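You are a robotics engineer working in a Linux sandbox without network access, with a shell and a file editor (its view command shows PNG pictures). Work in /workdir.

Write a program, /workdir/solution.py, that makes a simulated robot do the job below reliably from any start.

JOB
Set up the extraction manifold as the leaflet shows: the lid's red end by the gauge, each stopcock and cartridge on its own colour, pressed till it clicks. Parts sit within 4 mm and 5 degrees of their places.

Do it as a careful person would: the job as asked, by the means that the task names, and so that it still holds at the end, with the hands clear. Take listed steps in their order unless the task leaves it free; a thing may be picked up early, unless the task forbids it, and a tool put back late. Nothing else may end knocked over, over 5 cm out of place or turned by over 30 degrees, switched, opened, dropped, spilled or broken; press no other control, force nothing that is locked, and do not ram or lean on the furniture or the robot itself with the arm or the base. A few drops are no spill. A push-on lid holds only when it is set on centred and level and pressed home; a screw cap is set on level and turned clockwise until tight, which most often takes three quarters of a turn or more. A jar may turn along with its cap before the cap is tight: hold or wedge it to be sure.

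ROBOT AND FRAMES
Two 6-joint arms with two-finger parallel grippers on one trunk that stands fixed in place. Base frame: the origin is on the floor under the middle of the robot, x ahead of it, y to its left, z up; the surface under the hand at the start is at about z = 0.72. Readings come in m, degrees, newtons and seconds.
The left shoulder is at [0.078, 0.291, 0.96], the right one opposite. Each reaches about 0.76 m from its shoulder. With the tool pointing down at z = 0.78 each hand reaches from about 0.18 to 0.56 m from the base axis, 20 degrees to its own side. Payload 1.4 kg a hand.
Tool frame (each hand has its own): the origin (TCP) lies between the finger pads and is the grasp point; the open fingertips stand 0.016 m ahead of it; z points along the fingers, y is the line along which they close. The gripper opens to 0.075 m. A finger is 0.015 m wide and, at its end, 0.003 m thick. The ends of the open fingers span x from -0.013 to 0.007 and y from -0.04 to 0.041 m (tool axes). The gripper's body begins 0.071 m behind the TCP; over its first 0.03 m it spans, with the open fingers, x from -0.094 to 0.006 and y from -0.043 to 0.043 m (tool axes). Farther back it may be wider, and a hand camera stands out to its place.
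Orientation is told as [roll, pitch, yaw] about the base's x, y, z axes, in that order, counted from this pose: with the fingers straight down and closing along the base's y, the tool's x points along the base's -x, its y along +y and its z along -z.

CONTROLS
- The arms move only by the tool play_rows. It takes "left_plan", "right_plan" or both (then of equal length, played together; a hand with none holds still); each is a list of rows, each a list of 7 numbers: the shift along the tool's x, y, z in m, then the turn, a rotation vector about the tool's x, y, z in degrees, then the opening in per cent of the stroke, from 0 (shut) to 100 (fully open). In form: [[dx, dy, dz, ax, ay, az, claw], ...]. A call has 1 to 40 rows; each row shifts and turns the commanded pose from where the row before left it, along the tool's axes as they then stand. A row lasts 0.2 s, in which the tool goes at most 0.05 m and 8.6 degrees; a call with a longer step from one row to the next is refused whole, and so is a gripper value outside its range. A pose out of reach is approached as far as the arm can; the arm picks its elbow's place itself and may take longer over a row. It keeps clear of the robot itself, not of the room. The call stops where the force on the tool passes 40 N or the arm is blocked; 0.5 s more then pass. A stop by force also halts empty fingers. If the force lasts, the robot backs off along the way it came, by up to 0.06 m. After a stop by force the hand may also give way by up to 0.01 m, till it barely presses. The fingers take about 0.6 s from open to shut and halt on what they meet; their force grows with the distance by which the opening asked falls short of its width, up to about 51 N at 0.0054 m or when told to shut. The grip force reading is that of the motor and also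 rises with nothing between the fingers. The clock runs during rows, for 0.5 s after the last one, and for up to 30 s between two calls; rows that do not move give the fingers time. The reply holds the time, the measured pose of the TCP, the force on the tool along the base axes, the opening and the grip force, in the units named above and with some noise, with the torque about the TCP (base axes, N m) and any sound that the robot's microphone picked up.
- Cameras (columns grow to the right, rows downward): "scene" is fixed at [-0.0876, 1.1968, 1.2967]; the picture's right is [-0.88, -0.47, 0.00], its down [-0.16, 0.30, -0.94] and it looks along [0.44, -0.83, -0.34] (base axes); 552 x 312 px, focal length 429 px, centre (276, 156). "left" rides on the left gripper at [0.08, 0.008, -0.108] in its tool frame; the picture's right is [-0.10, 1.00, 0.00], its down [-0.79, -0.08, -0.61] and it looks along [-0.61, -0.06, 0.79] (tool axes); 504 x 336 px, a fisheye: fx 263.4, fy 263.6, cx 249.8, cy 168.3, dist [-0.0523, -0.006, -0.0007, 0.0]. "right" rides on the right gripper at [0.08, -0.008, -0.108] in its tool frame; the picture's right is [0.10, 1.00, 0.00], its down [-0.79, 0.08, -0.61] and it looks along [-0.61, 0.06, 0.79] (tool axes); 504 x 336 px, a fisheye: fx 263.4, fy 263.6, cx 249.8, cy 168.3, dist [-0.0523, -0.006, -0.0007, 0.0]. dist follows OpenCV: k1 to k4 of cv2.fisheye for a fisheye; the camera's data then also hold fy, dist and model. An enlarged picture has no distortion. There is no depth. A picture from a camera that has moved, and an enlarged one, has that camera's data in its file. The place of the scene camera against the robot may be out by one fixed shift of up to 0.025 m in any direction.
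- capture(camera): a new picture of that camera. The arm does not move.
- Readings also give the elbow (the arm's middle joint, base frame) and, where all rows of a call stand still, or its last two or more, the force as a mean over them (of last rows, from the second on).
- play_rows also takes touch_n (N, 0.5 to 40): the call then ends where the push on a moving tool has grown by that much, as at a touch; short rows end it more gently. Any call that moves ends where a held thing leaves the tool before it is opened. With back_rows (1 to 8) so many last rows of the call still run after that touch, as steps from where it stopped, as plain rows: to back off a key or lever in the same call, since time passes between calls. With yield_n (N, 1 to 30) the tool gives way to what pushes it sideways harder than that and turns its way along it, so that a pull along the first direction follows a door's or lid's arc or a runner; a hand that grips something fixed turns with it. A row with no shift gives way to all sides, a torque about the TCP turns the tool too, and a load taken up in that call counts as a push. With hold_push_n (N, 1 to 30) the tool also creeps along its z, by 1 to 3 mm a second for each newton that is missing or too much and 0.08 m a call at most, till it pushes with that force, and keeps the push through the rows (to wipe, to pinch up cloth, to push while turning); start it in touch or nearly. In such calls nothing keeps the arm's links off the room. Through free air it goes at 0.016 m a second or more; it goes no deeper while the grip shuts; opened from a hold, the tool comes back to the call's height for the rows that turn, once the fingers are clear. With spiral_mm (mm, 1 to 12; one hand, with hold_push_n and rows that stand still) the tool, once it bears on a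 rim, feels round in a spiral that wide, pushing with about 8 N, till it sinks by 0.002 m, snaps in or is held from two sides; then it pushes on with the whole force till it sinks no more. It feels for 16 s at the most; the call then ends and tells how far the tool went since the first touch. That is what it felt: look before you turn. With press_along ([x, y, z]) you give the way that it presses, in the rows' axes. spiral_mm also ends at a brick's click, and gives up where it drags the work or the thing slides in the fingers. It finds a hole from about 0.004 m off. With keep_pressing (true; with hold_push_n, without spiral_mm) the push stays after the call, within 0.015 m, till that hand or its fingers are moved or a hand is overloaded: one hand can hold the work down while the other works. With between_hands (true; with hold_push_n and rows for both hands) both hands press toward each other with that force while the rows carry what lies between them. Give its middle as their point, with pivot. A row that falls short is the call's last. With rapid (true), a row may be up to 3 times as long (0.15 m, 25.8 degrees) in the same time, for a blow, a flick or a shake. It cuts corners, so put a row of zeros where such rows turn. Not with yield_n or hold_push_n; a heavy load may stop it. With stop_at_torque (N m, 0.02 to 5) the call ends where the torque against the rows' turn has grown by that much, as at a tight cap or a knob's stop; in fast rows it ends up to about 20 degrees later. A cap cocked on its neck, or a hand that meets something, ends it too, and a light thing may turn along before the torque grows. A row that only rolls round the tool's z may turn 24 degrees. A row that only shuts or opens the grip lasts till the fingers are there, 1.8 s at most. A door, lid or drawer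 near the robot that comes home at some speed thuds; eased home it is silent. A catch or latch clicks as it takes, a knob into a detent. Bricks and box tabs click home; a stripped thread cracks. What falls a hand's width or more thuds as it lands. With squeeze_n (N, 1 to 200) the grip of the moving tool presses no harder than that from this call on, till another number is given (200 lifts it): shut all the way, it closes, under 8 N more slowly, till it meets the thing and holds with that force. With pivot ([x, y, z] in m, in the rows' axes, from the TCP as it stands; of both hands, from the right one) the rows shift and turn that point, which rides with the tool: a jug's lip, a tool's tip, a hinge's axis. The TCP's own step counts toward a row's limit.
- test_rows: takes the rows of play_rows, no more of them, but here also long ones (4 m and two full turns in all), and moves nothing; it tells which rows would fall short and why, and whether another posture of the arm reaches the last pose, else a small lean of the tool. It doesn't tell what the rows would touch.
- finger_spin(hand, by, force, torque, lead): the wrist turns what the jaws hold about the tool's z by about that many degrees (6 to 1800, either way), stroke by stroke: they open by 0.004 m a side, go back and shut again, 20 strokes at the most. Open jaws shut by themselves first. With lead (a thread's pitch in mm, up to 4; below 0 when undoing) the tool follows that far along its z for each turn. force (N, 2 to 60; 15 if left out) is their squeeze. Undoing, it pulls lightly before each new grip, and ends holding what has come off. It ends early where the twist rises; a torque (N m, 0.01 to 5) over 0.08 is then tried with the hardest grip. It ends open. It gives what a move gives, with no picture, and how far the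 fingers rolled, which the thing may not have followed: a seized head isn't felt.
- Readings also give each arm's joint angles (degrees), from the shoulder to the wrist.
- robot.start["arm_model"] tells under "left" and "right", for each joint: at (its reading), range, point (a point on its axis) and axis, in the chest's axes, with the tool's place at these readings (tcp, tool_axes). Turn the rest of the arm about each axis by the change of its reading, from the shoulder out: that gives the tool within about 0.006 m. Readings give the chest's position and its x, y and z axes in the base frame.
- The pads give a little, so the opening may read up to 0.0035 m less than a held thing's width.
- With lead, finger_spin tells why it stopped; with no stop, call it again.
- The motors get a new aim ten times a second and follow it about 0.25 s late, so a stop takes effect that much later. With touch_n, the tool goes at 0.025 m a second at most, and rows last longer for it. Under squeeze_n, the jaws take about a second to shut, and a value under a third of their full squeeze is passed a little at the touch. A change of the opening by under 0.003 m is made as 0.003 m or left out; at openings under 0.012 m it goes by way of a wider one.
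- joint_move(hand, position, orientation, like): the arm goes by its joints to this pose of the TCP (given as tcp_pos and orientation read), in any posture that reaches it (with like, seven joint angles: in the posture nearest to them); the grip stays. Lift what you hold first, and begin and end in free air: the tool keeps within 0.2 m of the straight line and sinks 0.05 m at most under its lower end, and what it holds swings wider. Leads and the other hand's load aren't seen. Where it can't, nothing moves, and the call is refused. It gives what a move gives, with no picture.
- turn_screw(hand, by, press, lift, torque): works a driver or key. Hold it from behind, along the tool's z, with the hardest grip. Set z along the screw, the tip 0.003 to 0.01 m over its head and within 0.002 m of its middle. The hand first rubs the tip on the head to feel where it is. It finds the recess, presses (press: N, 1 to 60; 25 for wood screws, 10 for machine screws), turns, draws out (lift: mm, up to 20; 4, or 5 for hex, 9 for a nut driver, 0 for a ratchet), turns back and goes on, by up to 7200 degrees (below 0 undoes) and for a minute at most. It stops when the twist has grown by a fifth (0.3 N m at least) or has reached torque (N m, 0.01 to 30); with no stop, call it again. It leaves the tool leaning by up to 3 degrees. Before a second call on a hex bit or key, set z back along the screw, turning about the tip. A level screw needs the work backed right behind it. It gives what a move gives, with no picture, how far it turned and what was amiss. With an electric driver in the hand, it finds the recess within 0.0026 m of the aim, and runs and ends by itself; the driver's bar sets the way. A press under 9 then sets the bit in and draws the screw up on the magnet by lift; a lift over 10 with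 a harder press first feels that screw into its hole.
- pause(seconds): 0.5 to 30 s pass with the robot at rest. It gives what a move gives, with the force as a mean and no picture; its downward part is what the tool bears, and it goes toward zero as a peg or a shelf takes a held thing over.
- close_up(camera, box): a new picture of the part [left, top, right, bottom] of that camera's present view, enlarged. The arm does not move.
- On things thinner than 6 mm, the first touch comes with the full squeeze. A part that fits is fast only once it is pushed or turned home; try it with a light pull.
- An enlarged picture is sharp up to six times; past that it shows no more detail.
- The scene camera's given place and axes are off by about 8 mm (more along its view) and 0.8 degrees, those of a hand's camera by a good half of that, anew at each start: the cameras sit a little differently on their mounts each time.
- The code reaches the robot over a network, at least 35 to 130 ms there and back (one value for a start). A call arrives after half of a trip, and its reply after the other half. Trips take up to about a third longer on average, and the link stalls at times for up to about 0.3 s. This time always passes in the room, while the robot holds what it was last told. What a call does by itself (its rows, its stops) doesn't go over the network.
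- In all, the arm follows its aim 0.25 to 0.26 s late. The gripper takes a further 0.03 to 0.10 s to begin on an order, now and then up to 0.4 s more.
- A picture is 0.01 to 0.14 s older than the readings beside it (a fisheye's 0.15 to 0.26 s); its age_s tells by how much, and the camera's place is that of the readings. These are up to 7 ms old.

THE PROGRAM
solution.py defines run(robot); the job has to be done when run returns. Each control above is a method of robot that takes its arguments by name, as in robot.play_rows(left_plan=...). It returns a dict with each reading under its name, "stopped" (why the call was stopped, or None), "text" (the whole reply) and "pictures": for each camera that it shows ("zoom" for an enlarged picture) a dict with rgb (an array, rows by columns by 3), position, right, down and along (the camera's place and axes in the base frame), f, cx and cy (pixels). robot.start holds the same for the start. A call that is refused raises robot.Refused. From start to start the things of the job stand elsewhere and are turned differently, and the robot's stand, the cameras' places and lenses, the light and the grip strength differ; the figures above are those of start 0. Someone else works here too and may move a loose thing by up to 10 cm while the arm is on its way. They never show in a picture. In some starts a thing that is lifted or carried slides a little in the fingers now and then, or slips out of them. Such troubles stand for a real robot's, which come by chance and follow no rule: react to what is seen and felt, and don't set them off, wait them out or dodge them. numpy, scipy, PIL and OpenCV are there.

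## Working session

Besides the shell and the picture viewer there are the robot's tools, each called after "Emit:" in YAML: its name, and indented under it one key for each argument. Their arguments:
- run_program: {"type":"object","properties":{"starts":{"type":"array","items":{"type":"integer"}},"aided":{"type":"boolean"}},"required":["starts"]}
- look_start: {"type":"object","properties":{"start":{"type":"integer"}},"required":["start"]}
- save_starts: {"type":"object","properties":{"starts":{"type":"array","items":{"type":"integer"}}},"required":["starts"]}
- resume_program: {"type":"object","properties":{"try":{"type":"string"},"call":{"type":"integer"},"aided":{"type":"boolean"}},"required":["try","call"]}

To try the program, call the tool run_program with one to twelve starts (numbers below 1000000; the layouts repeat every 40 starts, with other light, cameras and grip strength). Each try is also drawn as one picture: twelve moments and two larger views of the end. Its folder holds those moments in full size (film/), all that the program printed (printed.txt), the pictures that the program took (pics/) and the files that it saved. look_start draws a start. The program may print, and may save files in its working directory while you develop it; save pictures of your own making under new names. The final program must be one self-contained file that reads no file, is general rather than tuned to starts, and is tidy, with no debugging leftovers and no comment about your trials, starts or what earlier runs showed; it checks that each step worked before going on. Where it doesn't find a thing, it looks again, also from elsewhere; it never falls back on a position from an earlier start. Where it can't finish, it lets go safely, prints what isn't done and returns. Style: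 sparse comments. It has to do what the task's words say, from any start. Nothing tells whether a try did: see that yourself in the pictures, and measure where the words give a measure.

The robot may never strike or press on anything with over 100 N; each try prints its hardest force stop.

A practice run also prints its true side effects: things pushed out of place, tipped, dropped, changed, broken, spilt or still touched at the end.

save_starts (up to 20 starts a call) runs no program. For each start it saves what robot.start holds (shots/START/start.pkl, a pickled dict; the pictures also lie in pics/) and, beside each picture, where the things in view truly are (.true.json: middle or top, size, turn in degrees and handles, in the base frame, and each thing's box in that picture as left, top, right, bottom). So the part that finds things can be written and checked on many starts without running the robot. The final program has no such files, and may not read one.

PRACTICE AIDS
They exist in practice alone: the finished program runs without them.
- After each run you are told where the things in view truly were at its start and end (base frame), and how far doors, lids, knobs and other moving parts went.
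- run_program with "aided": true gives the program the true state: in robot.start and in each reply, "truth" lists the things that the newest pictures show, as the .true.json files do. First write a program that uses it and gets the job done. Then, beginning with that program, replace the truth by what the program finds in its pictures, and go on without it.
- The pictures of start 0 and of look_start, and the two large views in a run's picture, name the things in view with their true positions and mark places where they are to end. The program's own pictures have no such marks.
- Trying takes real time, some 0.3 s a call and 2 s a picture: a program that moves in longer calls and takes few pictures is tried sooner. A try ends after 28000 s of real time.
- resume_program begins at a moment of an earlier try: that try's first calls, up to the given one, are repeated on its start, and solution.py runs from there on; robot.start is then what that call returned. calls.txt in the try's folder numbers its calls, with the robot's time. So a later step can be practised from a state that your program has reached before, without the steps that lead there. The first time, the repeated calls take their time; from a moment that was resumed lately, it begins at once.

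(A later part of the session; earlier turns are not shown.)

```bash
cd /workdir && cat src/72_eyes.py src/70_bench.py
```

```text
# ---------------------------------------------------------------- moving the arms, and looking again

GOOD = {"tank": 0.24, "carrier": 0.42, "lid": 0.42, "vial": 0.31, "stopcock": 0.28, "cartridge": 0.34,
        "vial rack": 0.3, "stopcock rack": 0.3, "cartridge rack": 0.3}
LOOKOUTS = np.array([(x, y, TABLE) for x in (0.35, 0.57) for y in (-0.46, -0.22, 0.02, 0.26, 0.5)])
RETREATS = PARKED + np.outer((75, 50, 25, 0), (DEG, 0, 0, 0, 0, 0))


class Barred(Failed):
    """No way was found for the arm, and it has not moved."""


class Missing(Failed):
    def __init__(self, thing):
        super().__init__(f"the {thing} is not where it was")
        thing.lost = True


def resting(thing):
    """How well the pose of a thing at rest is known, as seen from a hand."""
    spin = 0.3 if thing.kind == "stopcock" else 0.01
    if thing.kind not in LYING:
        return spread_matrix((0.004, 0.004, 0.003), (0.007, 0.007, 0.02))
    if thing.upright:
        return spread_matrix((0.004, 0.004, 0.003), (0.025, 0.025, spin))
    return spread_matrix((0.003, 0.006, 0.006), (0.2, 0.015, spin), frame_along(thing.axis, EZ))


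def in_hand(arm):
    """A held thing lies midway between the pads, and may have slid or swung along them."""
    if arm.held.kind in LYING:
        prior = spread_matrix((0.003, 0.0006, 0.003), (0.02, 0.08, 0.02), arm.tool[:3, :3])
    else:
        prior = spread_matrix((0.003, 0.001, 0.003), (0.06, 0.08, 0.02), arm.held.pose[:3, :3])
    if arm.held.kind == "stopcock":
        spin = np.outer(*[np.r_[0, 0, 0, arm.held.axis]] * 2)
        prior = (np.eye(6) - spin) @ prior @ (np.eye(6) - spin) + spin / 0.2 ** 2
    lever = np.eye(6)
    lever[:3, 3:] = -skew(apply(arm.tool, PADS) - arm.held.centre)
    return lever.T @ prior @ lever


def wedged(carrier, tank, end):
    """The carrier with one end down in the tank and the other on its rim."""
    return Thing(carrier.kind, tank.pose @ pose(turn(1, -end * 27 * DEG), (end * 0.016, 0, 0.064)))


def trusted(found):
    return found.quality > GOOD[found.thing.kind] + 3 / (found.count + 10)


def miscoloured(found, others):
    """Whether a part of another colour suits the pictures much better."""
    def worth(colour):
        guess = replace(found.thing, colour=colour)
        return sum(o.scores().sum() for view in found.views for o in outlines_of([guess], view, others, 0.002))

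    return found.thing.kind in PARTS and found.quality < 0.7 and max(map(worth, range(6))) > 1.4 * worth(found.thing.colour)


def fit_pair(groups, priors, views, others, anchor):
    """Fits two groups of things in the views of one or both hands; the anchor group ties the cameras together."""
    def place(k, seen_in):
        found = pinpoint(groups[k], priors[k], seen_in, others + groups[1 - k])
        if trusted(found):
            groups[k] = [t.moved(found.thing.pose @ inv(groups[k][0].pose)) for t in groups[k]]

    groups, views = list(groups), list(views)
    place(anchor, views[-1:])
    if len(views) > 1:
        seen = locate(groups[anchor], spread_matrix(0.004, 0.01), views[:1], others + groups[1 - anchor])
        views[0] = views[0].moved(inv(seen.change))
    place(1 - anchor, views)
    return fit_all(groups, priors + [LOOSE, FIXED][-len(views):], views, others, 0.002)


class Eyes(Bench):
    def go(self, arm, goal, gap=None):
        around = self.space(arm.held, arm=arm), max(arm.gap, gap or 0), load_of(arm)
        hubs = RETREATS[around[0].clearance(*arm_spheres(arm, RETREATS, *around[1:]), 0.03) > 0.025]
        for stops in [arm.q, goal], *([arm.q, hub, goal] for hub in hubs):
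            legs = [clear_path(arm, a, b, *around) for a, b in zip(stops, stops[1:])]
            if all(legs):
                break
        else:
            raise Barred("no free way for the arm")
        path = [arm.q]
        for q in sum(legs, []):
            if span(path[-1], q) > 0:
                path += arm.joint_path(q, path[-1], 0.8 if arm.weight else 1.1) + [q]
        note("travel", arm.side, len(path), goal / DEG)
        aims, before = arm.aims_for(path[1:] + [goal]), arm.motor
        rows = arm.rows(aims[:len(aims) // 2])
        if gap and not arm.held:
            arm.set_gap(gap)
        if play({arm: rows + arm.rows(aims[len(aims) // 2:])}):
            raise Failed("the arm was stopped on its way")
        if span(arm.q, goal) > 0.06 and abs(arm.stray).max() < 2.2 * DEG:
            raise Failed("the arm fell short")
        if abs(arm.stray).max() > 2.2 * DEG:
            arm.anchor()
            arm.follow([goal], False)
        else:
            arm.learn(before)
        note("arrived", (arm.q - goal) / DEG)

    def travel(self, arm, goal, gap=None):
        """Takes the arm through free air to these joint angles; the other arm makes way."""
        other = arm.other
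        sweep = arm_spheres(arm, np.linspace(arm.q, goal, 12), max(arm.gap, gap or 0), load_of(arm))
        clear = (q for q in [other.q, *RETREATS] if Space(arm_solids(other, q)).clearance(*sweep, 0.04).min() > 0.028)
        aside = next(clear, PARKED)
        if span(other.q, aside) > 0.03:
            self.go(other, aside)
        self.go(arm, goal, gap)

    def withdraw(self, arm):
        """Lifts the hand straight up till it is clear of everything."""
        heights = np.arange(0, 0.15, 0.01)
        q, slack = reachable(arm, shifted(arm.tool, heights[:, None] * EZ))
        spheres = arm_spheres(arm, q, arm.gap, load_of(arm))
        tight = (self.space(arm.held).clearance(*spheres) < 0.008) | (headroom(*spheres) < 0.04)
        if tight[0]:
            arm.rise(heights[tight & (slack > -3 * DEG)].max(initial=0) + 0.01)

    def watch(self, arms, point, worth):
        """Takes one of these hands to the worthiest place from which its camera sees the point."""
        choices = []
        for arm in arms:
            other, camera = arm.other, arm.tool @ arm.mount
            q, eyes = vantages(arm, point)
            if unit(apply(inv(camera), point)) @ (0, -0.3, 0.95) > 0.95:
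                q, eyes = np.r_[q, [arm.q]], np.r_[eyes, [camera[:3, 3]]]
            score = worth(eyes - point) - 0.3 * span(q, arm.q) + 0.15 * (span(q, arm.q) == 0)
            centres, radii = arm_spheres(other, other.q[None], other.gap)
            for spot in point + np.outer((0, 0.012), EZ):
                score -= 0.7 * (self.space(other.held).solids.cast(spot, unit(eyes - spot))[0] < norm(eyes - spot))
            order = np.argsort(-score)
            order = order[in_sight(eyes[order], point, centres[0], radii + 0.003)][:600]
            score[order] -= 0.4 * ~in_sight(eyes[order], point + 0.012 * EZ, centres[0], radii + 0.001)
            order = order[np.argsort(-score[order])][:300]
            if len(order):
                spheres = arm_spheres(arm, q[order], arm.gap if arm.held else STROKE, load_of(arm))
                room = self.space(arm.held, arm=arm).clearance(*spheres, 0.04)
                choices += [(score[k], arm, q[k]) for k in order[(room > 0.03) & (headroom(*spheres) > 0.12)][:48:8]]
        for score, arm, q in sorted(choices, key=lambda choice: -choice[0]):
            note("watch", arm.side, score)
            with suppress(Barred):
                if span(q, arm.q) > 0:
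                    (self.go if arm.other.held else self.travel)(arm, q, STROKE)
                return arm
        return None

    # -- measuring

    def forget_corrections(self):
        for arm in self.arms:
            arm.correct(-arm.bias)

    def adopt(self, thing, place, arms):
        """Takes over a measured pose. A small shift is put down to the arms; returns their correction."""
        shift = replace(thing, pose=place).centre - thing.centre
        excess = shift * (1, 1, 0) * max(1 - 0.004 / (norm(shift[:2]) + 1e-9), 0)
        self.relocate(thing, shifted(place, -shift))
        self.relocate(thing.root, shifted(thing.root.pose, excess))
        for arm in arms:
            arm.correct(excess - shift)
        return pose(None, excess - shift)

    def spot(self, arm, thing, earlier=()):
        """Checks a resting thing's pose from where the hand is, and that of a rack that it lies close to."""
        views = [*earlier, self.zoom(arm, thing.corners, 0.015)]
        found = pinpoint([thing], resting(thing), views, self.others(thing))
        note_fit("spot", [thing], [found], self.others(thing))
        if not trusted(found) or miscoloured(found, self.others(thing)):
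            raise Missing(thing)
        view = views[-1].moved(self.adopt(thing, found.thing.pose, [arm]))
        for rack in self.racks_by(thing, 0.015):
            found = locate([rack], resting(rack), [view], self.others(rack))
            note_fit("rack", [rack], [found], self.others(rack))
            if found.quality > 0.5:
                self.relocate(rack, found.thing.pose)
        return view

    def spot_lid(self, arm, lid):
        """Finds how the loose lid lies on the tank: level, or with either side dropped in."""
        views, others = [self.zoom(arm, lid.corners, 0.015)], self.others(lid)
        level = flat(*lid.at()[:2], lid.host.at(0.1135)[2], yaw_of(lid.pose))
        prior = spread_matrix((0.005, 0.005, 0.005), (0.025, 0.025, 0.015), level[:3, :3])
        found = best([locate([replace(lid, pose=level @ pose(turn(0, roll * DEG)))], prior, views, others) for roll in (0, -5, 5)])
        note_fit("lid", [lid], [found], others)
        if not trusted(found):
            raise Missing(lid)
        self.relocate(lid, found.thing.pose)

    def check_hold(self, arm):
        thing = arm.held
        found = locate([thing], in_hand(arm), [self.zoom(arm, thing.corners, 0.01)], self.others(thing))
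        note_fit("hold", [thing], [found], self.others(thing))
        if trusted(found):
            arm.hold(thing, found.thing.pose)

    def sight(self, arm, helper, thing, station):
        """Measures a thing and its station's host in the same pictures, and returns the thing's pose if it was seen."""
        host, points = station.host, np.r_[thing.corners, [station.mouth]]
        groups = [[thing], [host.host, host] if host.kind == "stopcock" else [host]]
        host, others = groups[1][0], self.others(*groups[0], *groups[1])
        priors = [in_hand(arm) if arm.held else resting(thing), resting(host)]
        views = [self.zoom(a, points, 0.015) for a in (helper, arm) if a]
        tries = []
        for anchor in [0] if host.kind == "tank" else [1, 0]:
            if not tries or any(len(s) > 40 and s.mean() < 0.4 for found in tries[0] for s in found.scores):
                tries.append(fit_pair(groups, priors, views, others, anchor))
        fits = max(tries, key=lambda pair: pair[0].quality + pair[1].quality)
        note_fit("sight", [thing, host], fits, others, groups[1][1:])
        if fits[1].quality < 0.7 * GOOD[host.kind] and (host.kind != "tank" or fits[1].count > 60):
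            raise Missing(host)
        if trusted(fits[0]) and arm.held:
            spin = flat(0, 0, 0, spin_between(thing.pose, fits[0].thing.pose))
            arm.hold(thing, fits[0].thing.pose)
            if thing.kind in LYING and (station.free_turn or reachable(arm, arm.tool_for(station, station.depth))[1] < -3 * DEG):
                station.local = station.local @ spin
        if helper:
            helper.correct(apply(fits[0].views[0].pose @ inv(views[0].pose), station.mouth) - station.mouth)
        correction = self.adopt(host, fits[1].thing.pose, [a for a in (helper, arm) if a]) if trusted(fits[1]) else np.eye(4)
        return correction @ fits[0].thing.pose if trusted(fits[0]) else None

    # -- searching

    def search(self, thing, holes=()):
        """Looks for a lost thing: where it last was, then all over the bench. A stack is told by its top."""
        stack = self.stack(thing)
        for t in stack:
            t.lost = False
        thing = max([thing] + [t for t in stack if t.kind in SIGNS and t.fast], key=lambda t: t.centre[2])
        thing.lost, last = True, thing.centre * (1, 1, 0) + TABLE * EZ
        arms = [arm for arm in self.arms if not arm.weight]
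        for arm in (arm for arm in self.arms if arm.weight):
            with suppress(Barred):
                self.travel(arm, RETREATS[1])
        for point in [last, *sorted(LOOKOUTS, key=lambda p: norm(p - last))]:
            views = []
            for angle in np.array([0, 120, 240]) * DEG:
                aside = heading(angle + math.atan2(point[1], point[0]))
                arm = self.watch(arms, point + 0.05 * aside + 0.05 * EZ, lambda way: -6 * norm(way - 0.1 * aside - 0.26 * EZ))
                if arm:
                    views.append(self.picture(arm))
            found = views and self.recognise(thing, holes, views, point)
            note_search(thing, found, views, self.others(thing))
            if found and found.quality > GOOD[thing.kind] + 0.05:
                if thing.kind in SIGNS and thing.fast:
                    root = thing.root
                    self.relocate(root, rested(root.moved(found.thing.pose @ inv(thing.pose))))
                else:
                    self.relocate(thing, found.thing.pose)
                    thing.host, thing.depth = found.thing.host, found.thing.depth
                thing.lost = False
                self.count_vials()
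                self.fence()
                return
        raise Stuck(f"the {thing} is nowhere to be seen")

    def recognise(self, thing, holes, views, point):
        """The best fit of a lost thing to views of the bench round this point."""
        def overhead(floor=TABLE):
            half = 0.25 if thing.kind in SIGNS or thing.host else 0.18
            return Overhead(views, (point[:2] - half, point[:2] + half), floor)

        def big(one, floor=TABLE):
            beside = [t for t in self.others(*self.stack(one.root)) if t.kind in SIGNS and one.kind not in WEIGHT]
            found = find_big(one.kind, overhead(floor), beside)
            if found and one.kind not in ("lid", "tank") and found.thing.pose[:3, 0] @ one.pose[:3, 0] < 0:
                found.thing.pose = found.thing.pose @ flat(0, 0, 0, math.pi)
            return found

        def near(kind):
            return [t for t in others if t.kind == kind and norm((t.centre - point)[:2]) < 0.22]

        others, fits = self.others(*self.stack(thing)), []
        if thing.kind in WEIGHT and not thing.fast:
            inside = [0.009] * (thing.kind == "carrier")
            floors = [TABLE] + [tank.at(height)[2] for tank in near("tank") for height in [0.114] + inside]
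            guesses = [found.thing for floor in floors for found in [big(thing, floor)] if found]
            guesses += [wedged(thing, tank, end) for tank in near("tank") for end in (-1, 1) if inside]
            fits = [self.lodged(guess, views) for guess in guesses]
        elif thing.kind in SIGNS:
            fits = [big(thing, thing.at()[2] if thing.fast else TABLE)]
        else:
            rack = thing.host and "rack" in thing.host.kind and big(thing.host)
            if rack and trusted(rack):
                self.relocate(thing.host, rack.thing.pose)
            for floor in [TABLE] + [lid.at(0.015)[2] for lid in near("lid")]:
                fits += find_lying([thing.kind], thing.colour, overhead(floor), others)
        for hole in (h for h in holes if thing.kind in LYING and norm((h.mouth - point)[:2]) < 0.2):
            guess = Thing(thing.kind, hole.seat, thing.colour, hole.host, hole.depth + hole.drop)
            fits.append(pinpoint([guess], resting(guess), views, others))
        return best([f for f in fits if f and all(norm(t.centre - f.thing.centre) > 0.01 for t in others)])

    def lodged(self, guess, views):
        """A carrier or lid may rest aslant on something, and in or on the tank."""
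        loose = spread_matrix((0.008, 0.008, 0.01), (0.12, 0.06, 0.04), guess.pose[:3, :3])
        found, aslant, tank = fit([guess], resting(guess), views, [], 0.002), locate([guess], loose, views, []), self.the("tank")
        found = aslant if aslant.quality > found.quality + 0.08 else found
        x, y, z = apply(inv(tank.pose), found.thing.at())
        if abs(x) < 0.12 and abs(y) < 0.05:
            found.thing.host, found.thing.depth = tank, max(EXTENT["tank"][2] - z, 0)
        return found
# ---------------------------------------------------------------- what the robot knows of the bench

SURVEY = np.array([
    (57, 48, 48, 80, 122, 31), (50, 20, 100, 45, 115, -10), (57, -10, 141, 19, 134, -69), (45, 25, 96, 60, 130, -107),
    (23, 18, 92, 54, 99, -104), (5, 0, 100, 72, 88, -15), (-29, -25, 145, 39, 60, 106), (-28, 6, 116, 37, 61, 108),
    (-41, 19, 99, 55, 55, 70), (-50, 0, 105, 68, 70, 0)]) * DEG
PARKED = np.array([-50, -22, 112, 75, 90, 0]) * DEG
PARTS = ("stopcock", "cartridge")


class Bench:
    def __init__(self, robot):
        self.robot = robot
        self.arms = [Arm(robot, side) for side in SIDES]
        self.arms[0].other, self.arms[1].other = self.arms[::-1]
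        self.things, self.posts, self.shoved, self.marks, self.outline = [], [], [], np.zeros((0, 3)), None

    def the(self, kind, colour=UNKNOWN):
        return next((t for t in self.things if t.kind == kind and t.colour == colour), None)

    def others(self, *these):
        return [t for t in self.things if t not in these and not t.lost]

    def space(self, *without, arm=None):
        """All that is in the way but these things; given an arm, the other arm too."""
        other = arm_solids(arm.other, arm.other.q) if arm else []
        return Space([BODY] + [t.hull for t in self.others(*without)] + self.posts + other, self.outline)

    def racks_by(self, thing, within):
        """The racks that a part on the bench lies this close to."""
        racks = [t for t in self.others(thing) if "rack" in t.kind and thing.kind in LYING and not thing.host]
        return [t for t in racks if Space([t.hull]).clearance(thing.corners[None], np.zeros(8), 0.1)[0] < within]

    def stack(self, thing):
        """The thing and all that rests on it."""
        return [thing] + [u for t in self.things if t.host is thing for u in self.stack(t)]

    def relocate(self, thing, place):
        change = place @ inv(thing.pose)
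        for t in self.stack(thing):
            t.pose = change @ t.pose

    # -- pictures

    def view(self, picture, arm):
        other = arm.other
        centres, radii = arm_spheres(other, other.q[None], other.gap)
        return View(picture, arm, (centres[0], radii + 0.001))

    def picture(self, arm):
        return self.view(self.robot.capture(camera=arm.side)["pictures"][arm.side], arm)

    def zoom(self, arm, points, margin):
        """An enlarged picture of these points and a margin round them."""
        local = apply(inv(arm.tool @ arm.mount), points)
        pixels = arm.lens.project(local)
        low, high = pixels.min(0), pixels.max(0)
        size = max((high - low).max() + 2 * margin * arm.lens.f[0] / norm(local).mean(), 84)
        if size > 260:
            return self.picture(arm)
        corner = np.clip((low + high - size) / 2, 0, arm.lens.size - size - 1)
        box = [int(v) for v in (*corner, *(corner + size))]
        return self.view(self.robot.close_up(camera=arm.side, box=box)["pictures"]["zoom"], arm)

    # -- the first look round

    def survey(self):
        views = [View(self.robot.start["pictures"][arm.side], arm) for arm in self.arms]
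        for arm in self.arms:
            arm.anchor()
        for goals in zip(SURVEY, SURVEY[::-1]):
            before = [arm.motor for arm in self.arms]
            play({arm: arm.rows(arm.aims_for(arm.joint_path(q, arm.q, 1) + [q] * 2)) for arm, q in zip(self.arms, goals)})
            for arm, motor in zip(self.arms, before):
                arm.learn(motor)
                views.append(self.picture(arm))
        self.interpret(views)

    def interpret(self, views):
        marks = calibrate(self.arms, views)
        for arm in self.arms:
            arm.cast = bench_cast([v for v in views if v.arm is arm])
        overhead = Overhead(views, BENCH)
        for kind in SIGNS:
            found = find_big(kind, overhead, self.things)
            if found and found.quality > 0.3:
                self.things.append(found.thing)
        for colour in range(6):
            fits = find_lying(PARTS, colour, overhead, self.things)
            for kind in PARTS:
                if self.the(kind + " rack"):
                    fits += find_standing(kind, colour, overhead, self.the(kind + " rack"), self.things)
                found = best([f for f in fits if f.thing.kind == kind and f.thing.centre[0] < 0.7])
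                if found and found.quality > 0.35:
                    self.things.append(found.thing)
        if not self.things:
            raise Failed("nothing was found on the bench")
        self.level(views, marks)
        self.outline = cv2.convexHull(np.float32([t.corners[:, :2] for t in self.things]).reshape(-1, 2))[:, 0]
        self.count_vials()
        self.marks = marks[(marks > (0.24, -0.9, TABLE + 0.012)).all(1) & (marks < (0.95, 0.9, 1.05)).all(1)]
        self.fence()

    def count_vials(self):
        rack = self.the("vial rack")
        if rack and not rack.lost and not self.the("vial"):
            self.things += [Thing("vial", rack.pose @ flat(x, 0, SEAT["vial"], 0), UNKNOWN, rack, SUNK["vial"]) for x in row(0.04)]

    def fence(self):
        """Landmarks that belong to none of the job's things are kept away from."""
        self.posts = []
        self.marks = self.marks[self.space().clearance(self.marks[:, None], np.zeros(1), 0.03) > 0.025]
        self.posts = posts_under(self.marks)

    def level(self, views, marks):
        """Turns the robot's frame so that what rests on the bench rests at its height."""
        feet = [t.at() for t in self.things if t.kind in SIGNS]
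        for part in (t for t in self.things if t.axis[2] < 0.5):
            loose = spread_matrix((0.005, 0.01, 0.01), (0.3, 0.01, 0.6), frame_along(part.axis, EZ))
            part.pose = fit([part], loose, best_views(part, views, 8), self.others(part), 0.003).thing.pose
            feet += [part.at(LYING[part.kind][0]) - LYING[part.kind][1] * EZ] * 2
        middle = np.array([0.45, 0, TABLE])
        feet = np.array(feet).reshape(-1, 3) - middle
        X = np.c_[feet[:, :2], np.ones(len(feet))]
        by_x, by_y, height = np.linalg.solve(X.T @ X + np.diag([0.01, 0.01, 0.1]), X.T @ feet[:, 2])
        change = shifted(turned(np.eye(4), (-by_y, by_x, 0), middle), -height * EZ)
        marks[:] = apply(change, marks)
        for arm in self.arms:
            arm.base = change @ arm.base
        for thing in self.things:
            thing.pose = rested(replace(thing, pose=change @ thing.pose))


def rested(thing):
    """The nearest pose in which the thing rests on the bench or stands in its rack."""
    if thing.kind in LYING and thing.axis[2] < 0.7:
        x, y, _ = thing.at(LYING[thing.kind][0])
        roll = yaw_of(frame_along(thing.axis, EZ).T @ thing.pose[:3, :3])
        return laid(thing.kind, thing.colour, x, y, math.atan2(thing.axis[1], thing.axis[0]), roll, TABLE).pose
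    return flat(*thing.centre[:2], TABLE + SEAT.get(thing.kind, 0), yaw_of(thing.pose))
```

```bash
cd /workdir && cat src/62_grips.py src/64_routes.py
```

```text
# ---------------------------------------------------------------- choosing grips

TURNS = 48
PUSH = 16
TILTS = (-120, -105, -90, -75, -60, -50, -42, -30, -15, 0, 15, 30, 45, 55, 62, 70, 80, 90, 105, 120, 132)
PADS = np.array([-0.002, 0, 0.01])
TIP_CORNERS = np.array([[0.0055, 0, 0.016], [-0.009, 0, 0.016]])
# Where a part may be pinched: the stretch of its axis, its width there, heights, depth of the axis in the fingers, cost.
LUER = (1, 9), 4.7, (-2, 1), 4.2, 2
PINCHES = {
    "vial": [((0, 92), 16, (72, 82), 7, 0), ((0, 92), 16, (15, 45), 7, 1)],
    "stopcock": [((9, 41), 13, (31, 36, 38.5, 42.5), 6, 0), ((9, 41), 13, (38.5,), 3.4, 2.5), LUER],
    "cartridge": [((12, 71), 15, (20, 28, 37, 45, 53), 7.8, 0), ((12, 71), 15, (28, 50), 4.2, 2.5), LUER],
}
RING = np.array([heading(a) for a in np.arange(0, 360, 10) * DEG])
KNOBS = {
    "vial": np.zeros((0, 3)),
    "stopcock": np.r_[list(product((-1.7, 1.7), (-12, -9), np.linspace(13, 27, 5))), 6.4 * RING + 9 * EZ] / 1000,
    "cartridge": np.r_[10.5 * RING + 72 * EZ, 7.4 * RING + 12 * EZ, 4 * RING + 9 * EZ] / 1000,
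}
SPINS = pose(turn(2, np.arange(TURNS) * 2 * math.pi / TURNS))


@dataclass
class Grips:
    """Tool poses in a thing's frame; those of a round part are each tried at all turns about its axis."""
    pose: np.ndarray
    width: np.ndarray
    cost: np.ndarray
    spins: np.ndarray


def tilt_of(grasp):
    return math.atan2(-grasp[2, 0], -grasp[2, 2])


def contact(kind, grasp, span):
    """How much of this stretch of the axis lies between the pads."""
    axis = np.arange(*span, 0.5)[:, None] * EZ / 1000
    return under_finger(apply(inv(grasp), axis), -0.001).sum() * 0.0005


def fouls(kind, grasps, width):
    """Whether the pads would meet a handle or a flange first."""
    back = inv(grasps)
    knobs = KNOBS[kind] @ np.swapaxes(back[..., :3, :3], -1, -2) + back[..., None, :3, 3]
    return (under_finger(knobs, 0.0015) & (abs(knobs[..., 1]) > width[..., None] / 2 + 0.0002)).any(-1)


@cache
def grips_for(kind):
    if kind not in PINCHES:
        return bar_grips(kind)
    found = []
    for (span, width, heights, depth, base), tilt in product(PINCHES[kind], np.array(TILTS) * DEG):
        along = np.array([math.sin(tilt), 0, math.cos(tilt)])
        across = cross(along, EY) * (1 if tilt >= 0 else -1)
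        pad = along * (along @ (-0.002, 0, 0.011)) + across * ((TIP_CORNERS @ across).max() - depth / 1000)
        R = turn(1, -tilt) @ DOWN
        for height in heights if abs(tilt) > 48 * DEG or not base else ():
            grasp = pose(R, height / 1000 * EZ - R @ pad)
            length = contact(kind, grasp, span)
            if length >= min(0.0062, width / 1000 - 0.001) and not fouls(kind, SPINS @ grasp, np.array(width / 1000)).all():
                cost = base + max(0.011 - length, 0) * 120 + min(max(tilt - 45 * DEG, -0.7 * tilt, 0), 0.8) * 0.8
                found.append((grasp, width / 1000, cost))
    if kind == "stopcock":
        # End to end, which serves to lay it down elsewhere.
        for side, x in product((1, -1), (0.001, -0.002, -0.0045)):
            R = turn(0, side * math.pi / 2)
            found.append((pose(R, 0.0205 * EZ - R @ (x, 0, 0.0115)), 0.041, 1 + 200 * abs(x + 0.002)))
    return Grips(*map(np.array, zip(*found)), SPINS)


def bar_grips(kind):
    """Pinches across the carrier's top deck or the lid's bar."""
    width, depth = {"carrier": (0.032, 0.012), "lid": (0.028, 0.0145)}[kind]
    found = []
    for x, tilt, side, lean in product(np.arange(-1, 2) * 0.02, np.r_[-30:51:10, 55] * DEG, (0, math.pi), np.r_[-18:19:6] * DEG):
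        R = turn(0, lean) @ turn(2, side) @ turn(1, -tilt) @ DOWN
        tip = TIP_CORNERS.mean(0) - 0.005 * EZ
        lowest = ((TIP_CORNERS - tip) @ R[2]).min()
        if kind == "lid":
            lowest -= abs(math.sin(lean)) * (width / 2 + 0.005)
        place = (x, 0, EXTENT[kind][2] - depth - lowest) - R @ tip
        found.append((pose(R, place), width, (x / 0.025) ** 2 + abs(tilt) + (lean / (11 * DEG)) ** 2))
    return Grips(*map(np.array, zip(*found)), SPINS[:1])


@dataclass(eq=False)
class Station:
    """A place where a thing can rest: in what (None for the bench), where in it, and how deep."""
    host: Thing
    local: np.ndarray
    depth: float = 0.0
    cost: float = 0.0
    free_turn: bool = True
    clicks: bool = False
    drop: float = 0.0

    @property
    def pose(self):
        return self.host.pose @ self.local if self.host else self.local

    @property
    def seat(self):
        return shifted(self.pose, -self.drop * EZ)

    @property
    def mouth(self):
        return apply(self.pose, self.depth * EZ)

    @property
    def lift(self):
        return self.depth + 0.018

    @property
    def upright(self):
        return self.pose[2, 2] > 0.7

    def holds(self, thing):
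        miss = twist_of(inv(self.seat) @ thing.pose, np.zeros(3))
        if thing.kind in LYING:
            square = miss[2] < 0.0055 and thing.axis @ self.pose[:3, 2] > math.cos(8 * DEG)
        else:
            square = miss[2] < 0.008 and norm(miss[3:]) < 4.5 * DEG
        fast = thing.fast or not self.clicks and thing.kind != "lid"
        return square and fast and thing.host is self.host and norm(miss[:2]) < 0.012


def opening(kind, width, upright):
    """The least gap with which the fingers come and go."""
    return np.maximum(width, 0.021 * (upright and kind == "cartridge")) + (0.005 if kind in PINCHES else 0.008)


def hardest_push(arm, q):
    """The downward push at which the command would lie so far beyond the tool that the arm counts as blocked."""
    J = jacobian(arm.side, q, PADS)
    give = J[..., 2, :] / STIFFNESS
    lead = (J @ give[..., None])[..., 0]
    spare = np.where(give > 0, q - LOW, HIGH - q) / (abs(give) + 1e-9)
    return np.minimum(np.minimum(0.095 / norm(lead[..., :3]), 14.5 * DEG / norm(lead[..., 3:])), spare.min(-1))


def visit_costs(arm, kind, grips, station, space, per_metre=0.0, grace=0.0):
    """The cost of each grip, at each turn, on a thing at this station; infinite where it can't be had.

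    A grace of 1 waives the margins, for a thing that is already in hand."""
    T = station.pose @ grips.spins @ grips.pose[:, None]
    gap = np.broadcast_to(opening(kind, grips.width, station.upright)[:, None], T.shape[:2])
    tips = T[..., 2, 3] + (T[..., 2, :3] @ TIP_CORNERS.T).min(-1) - abs(T[..., 2, 1]) * (gap / 2 + 0.002)
    which = np.flatnonzero((tips > TABLE + 0.0003 - 0.005 * grace) & (T[..., 2, 2] < 0.1 + 0.2 * grace))
    T, gap = T.reshape(-1, 4, 4)[which], gap.ravel()[which]
    q, slack = reachable(arm, T)
    above, spare = reachable(arm, shifted(T, station.lift * EZ))
    slack = np.minimum(slack, spare)
    costs = np.full(tips.size, np.inf)
    keep = (slack > -3.5 * DEG * grace) & (abs(above - q).max(-1, initial=0) < 1)
    if keep.any():
        centres, radii = arm_spheres(arm, q[keep], gap[keep])
        clear = np.minimum(space.clearance(centres, radii, 0.008), space.clearance(centres + 0.02 * EZ, radii, 0.008))
        if kind in LYING:
            # No neighbour may stand between the fingers.
            clear = np.minimum(clear, space.clearance(*arm_spheres(arm, q[keep], 0), 0.008))
        cost = 1.5 * np.maximum(1 - slack[keep] / (8 * DEG), 0) ** 2 + 1.5 * np.exp(-np.maximum(clear, -0.01) / 0.002)
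        cost += 0.15 * q[keep, 5] ** 2 + per_metre * span(q[keep], arm.q)
        if station.host and kind in WEIGHT:
            cost += 3 * np.maximum(1 - (above[keep, 2] - 20 * DEG) / (35 * DEG), 0) ** 2
        if kind in LYING and not grace:
            cost += 3 * np.maximum(1 - (np.minimum(q, above)[keep, 2] - 32 * DEG) / (10 * DEG), 0) ** 2
        if station.clicks:
            cost += np.maximum(PUSH - hardest_push(arm, q[keep]), 0) ** 2 / 8
        costs[which[keep]] = np.where((clear > -0.004 - 0.001 * grace) & (headroom(centres, radii) > -0.005 * grace), cost, np.inf)
    return costs.reshape(tips.shape)
# ------------------------------------------------- routes from a thing's place to its goal

RELAY = 3.0
# Heights at which a fingertip catches behind the bar of a big thing.
HOOKS = {"lid": (0.018, 0.025), "carrier": (0.055,)}
CHANCE = np.random.default_rng(1)


@dataclass
class Leg:
    """One pick and one put."""
    cost: float
    arm: Arm
    grasp: np.ndarray
    width: float
    station: Station


def squared(place):
    """A round part's pose without its turn about its axis, and that turn in steps."""
    R = frame_along(place[:3, 2], EX if place[2, 2] > 0.7 else EZ)
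    return pose(R, place[:3, 3]), round(yaw_of(R.T @ place[:3, :3]) / (2 * math.pi) * TURNS)


@cache
def own_costs(kind):
    """What each grip costs in itself, at each turn about the thing's axis."""
    grips = grips_for(kind)
    foul = kind in LYING and fouls(kind, grips.spins @ grips.pose[:, None], grips.width[:, None])
    return np.where(foul, np.inf, grips.cost[:, None])


def pick_costs(thing, arms, space):
    """What it costs each arm to get each grip on the thing where it is."""
    here, roll = squared(thing.pose) if thing.kind in LYING else (thing.pose, 0)
    return np.roll([visit_costs(arm, thing.kind, grips_for(thing.kind), Station(None, here, thing.depth), space, 0.3) for arm in arms], -roll, 2)


def route(thing, goals, relays, arms, space, whim=0.0, limit=np.inf):
    """The first leg of the cheapest way to a goal; relays() gives places to set the thing down between.

    Whim adds that much chance to the costs, so that a grip that failed is not tried for ever.
    No pick may cost more than the limit, the grip's own cost apart."""
    kind, grips, own = thing.kind, grips_for(thing.kind), own_costs(thing.kind)
    turns = len(grips.spins)

    def afford(costs):
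        return np.where(costs < limit + whim, costs, np.inf)

    picks = own + afford(pick_costs(thing, arms, space)) + whim * CHANCE.random((len(arms), *own.shape))
    if not np.isfinite(picks).any():
        return None

    def table(station):
        return np.array([visit_costs(arm, kind, grips, station, space) for arm in arms])

    tables = [table(goal) for goal in goals]
    puts = [goal.cost + (t.min(-1, keepdims=True) + 0 * own.clip(0, 1) if goal.free_turn else t) for goal, t in zip(goals, tables)]
    stations = list(goals)
    if np.min(np.array(puts) + picks) > np.min(picks) + RELAY + 1:
        stops = [(s, t) for s in relays() for t in [table(s)] if np.isfinite(t).any()]
        shift = (np.arange(turns) + np.arange(turns)[:, None]) % turns
        for _ in range(2):
            onward = own + np.min(puts, 0)
            puts, stations = puts[:len(goals)], list(goals)
            for station, t in stops:
                # What it costs to get on from the relay, for each turn that the thing may be left in.
                rolled = t[..., shift]
                value = (afford(rolled) + onward[:, :, None]).min((0, 1, 3))
                if np.isfinite(value).any():
                    puts.append(RELAY + station.cost + (rolled + value[:, None]).min(2))
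                    stations.append(replace(station, cost=np.minimum(value - value.min(), 5)))
    total = np.array(puts) + picks
    s, a, g, f = np.unravel_index(total.argmin(), total.shape)
    if np.isfinite(total.min()):
        return Leg(total.min(), arms[a], grips.spins[f] @ grips.pose[g], grips.width[g], stations[s])
    return None


def free_spots(thing, space, count):
    """Places on the bench, well apart, where the thing could lie clear of everything."""
    spheres = load_spheres(thing, np.eye(4))
    grid = product(np.arange(0.29, 0.66, 0.025), np.arange(-0.35, 0.4, 0.025), np.arange(0, 360, 30) * DEG)
    if thing.kind in LYING:
        places = np.array([squared(laid(thing.kind, 0, *spot, 0, TABLE).pose)[0] for spot in grid])
    else:
        places = np.array([flat(x, y, TABLE, yaw) for x, y, yaw in grid])
    centres = spheres[:, :3] @ places[:, :3, :3].transpose(0, 2, 1) + places[:, None, :3, 3]
    room = space.room(centres, spheres[:, 3])
    middles = centres.mean(1)
    worth = np.where(room > 0.012, 6 * room - norm(middles[:, :2] - (0.35, 0)), -np.inf)
    spots = []
    for _ in range(count):
        k = worth.argmax()
        if np.isfinite(worth[k]):
            spots.append(Station(None, places[k], 0, 30 * (0.035 - room[k])))
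            alike = (places[:, :3, :3] * places[k, :3, :3]).sum((1, 2)) > 2.9
            worth[alike & (norm(middles - middles[k]) < 0.07)] = -np.inf
    return spots


def pusher(thing, spot, shift, heights, arms, space):
    """The arm that best pushes the thing at this spot, and its pose with the shut fingertips just behind it; or None."""
    azimuth, tilt, roll, behind, height = np.array(list(product(
        np.arange(0, 360, 30) * DEG, np.arange(0, 61, 15) * DEG, np.arange(0, 360, 30) * DEG,
        (0.016, 0.022, 0.029, 0.037, 0.048), heights))).T
    R = turn(2, azimuth) @ turn(1, -tilt) @ turn(2, roll) @ DOWN
    tips = spot - behind[:, None] * unit(shift) - R @ TIP_CORNERS.mean(0)
    tips[:, 2] = (thing.at()[2] if thing.kind in HOOKS else thing.corners[:, 2].min()) + height - (R[:, 2] @ TIP_CORNERS.T).min(1)
    starts, costs = pose(R, tips), tilt + 40 * behind + 50 * height + np.maximum(-R[:, :, 2] @ unit(shift), 0)
    least, chosen = np.inf, None
    for arm in arms:
        q, slack = reachable(arm, np.array([shifted(starts, step) for step in (0 * EZ, shift, 0.025 * EZ)]))
        fit = np.flatnonzero((slack.min(0) > 0) & (np.ptp(q, axis=0).max(1) < 0.7))
        if len(fit):
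            first, last = (arm_spheres(arm, postures[fit], 0) for postures in q[:2])
            clear = np.minimum(np.minimum(space.clearance(*first), space.clearance(*last)), headroom(*first) + 0.004)
            cost = costs[fit] + 2 * np.exp(-clear / 0.003) + 2 * np.exp(-slack.min(0)[fit] / (6 * DEG))
            cost[(clear < 0) | (Space([thing.hull]).clearance(*first) < 0.002)] = np.inf
            if cost.min() < least:
                least, chosen = cost.min(), (arm, starts[fit[cost.argmin()]])
    return chosen


def plan_shove(thing, arms, space):
    """The thing, which arm shoves it to more room or within reach, its first pose, the way and the length; or None."""
    spheres, big = load_spheres(thing, inv(thing.pose)), thing.kind in HOOKS
    ways = [way for way in RING if not big or abs(way @ thing.pose[:3, 1]) > 0.85]
    shifts = np.array([length * way for way in ways for length in (0, 0.015, 0.03, 0.045, 0.06)]).reshape(-1, 5, 3)
    room = space.room(spheres[:, :3] + shifts.reshape(-1, 1, 3), spheres[:, 3]).reshape(-1, 5)
    away = np.min([norm(thing.centre + shifts - shoulder(arm.side)) for arm in arms], 0)
    worth = (0.5 * room if big else 6 * room - 5 * np.maximum(away - 0.55, 0)) - abs(away - 0.45) + 0.01 * CHANCE.random(room.shape)
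    worth[np.minimum.accumulate(room, 1) < np.minimum(room[:, :1], 0.012 if big else 0.003) - 0.001] = -np.inf
    for i, k in np.argwhere(np.isfinite(worth[:, 1:]) & (not big)) + (0, 1):
        moved = thing.moved(pose(None, shifts[i, k]))
        worth[i, k] += 0.03 * max(8 - (own_costs(thing.kind) + pick_costs(moved, arms, space)).min(), 0)
    better = worth > worth[:, :1] + 0.012
    for i, k in np.argwhere(better)[np.argsort(-worth[better])]:
        chosen = pusher(thing, thing.centre, shifts[i, k], HOOKS.get(thing.kind, [0.002]), arms, space)
        if chosen:
            return thing, *chosen, ways[i], norm(shifts[i, k]) + 0.005
    return None


def plan_rack_shove(rack, part, arms, space, rest):
    """Likewise for a rack that hems a part in; the rest is the space without the rack and the part."""
    spheres, choices = load_spheres(rack, inv(rack.pose)), []
    for local in EX, -EX, EY, -EY:
        way = rack.pose[:3, :3] @ local
        room = space.room(spheres[:, :3] + np.outer((0, 0.015, 0.03), way)[:, None], spheres[:, 3])
        after = Space([rest.solids, rack.moved(pose(None, 0.025 * way)).hull])
        cost = (own_costs(part.kind) + pick_costs(part, arms, after)).min()
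        if cost < 8 and room.min() > min(room[0], 0) - 0.001:
            chosen = pusher(rack, apply(rack.pose, local * (0.012 - EXTENT[rack.kind] / 2)), 0.04 * way, [0.008], arms, space)
            choices += [(cost, rack, *chosen, way, 0.032)] if chosen else []
    return min(choices, key=lambda choice: choice[0])[1:] if choices else None
```

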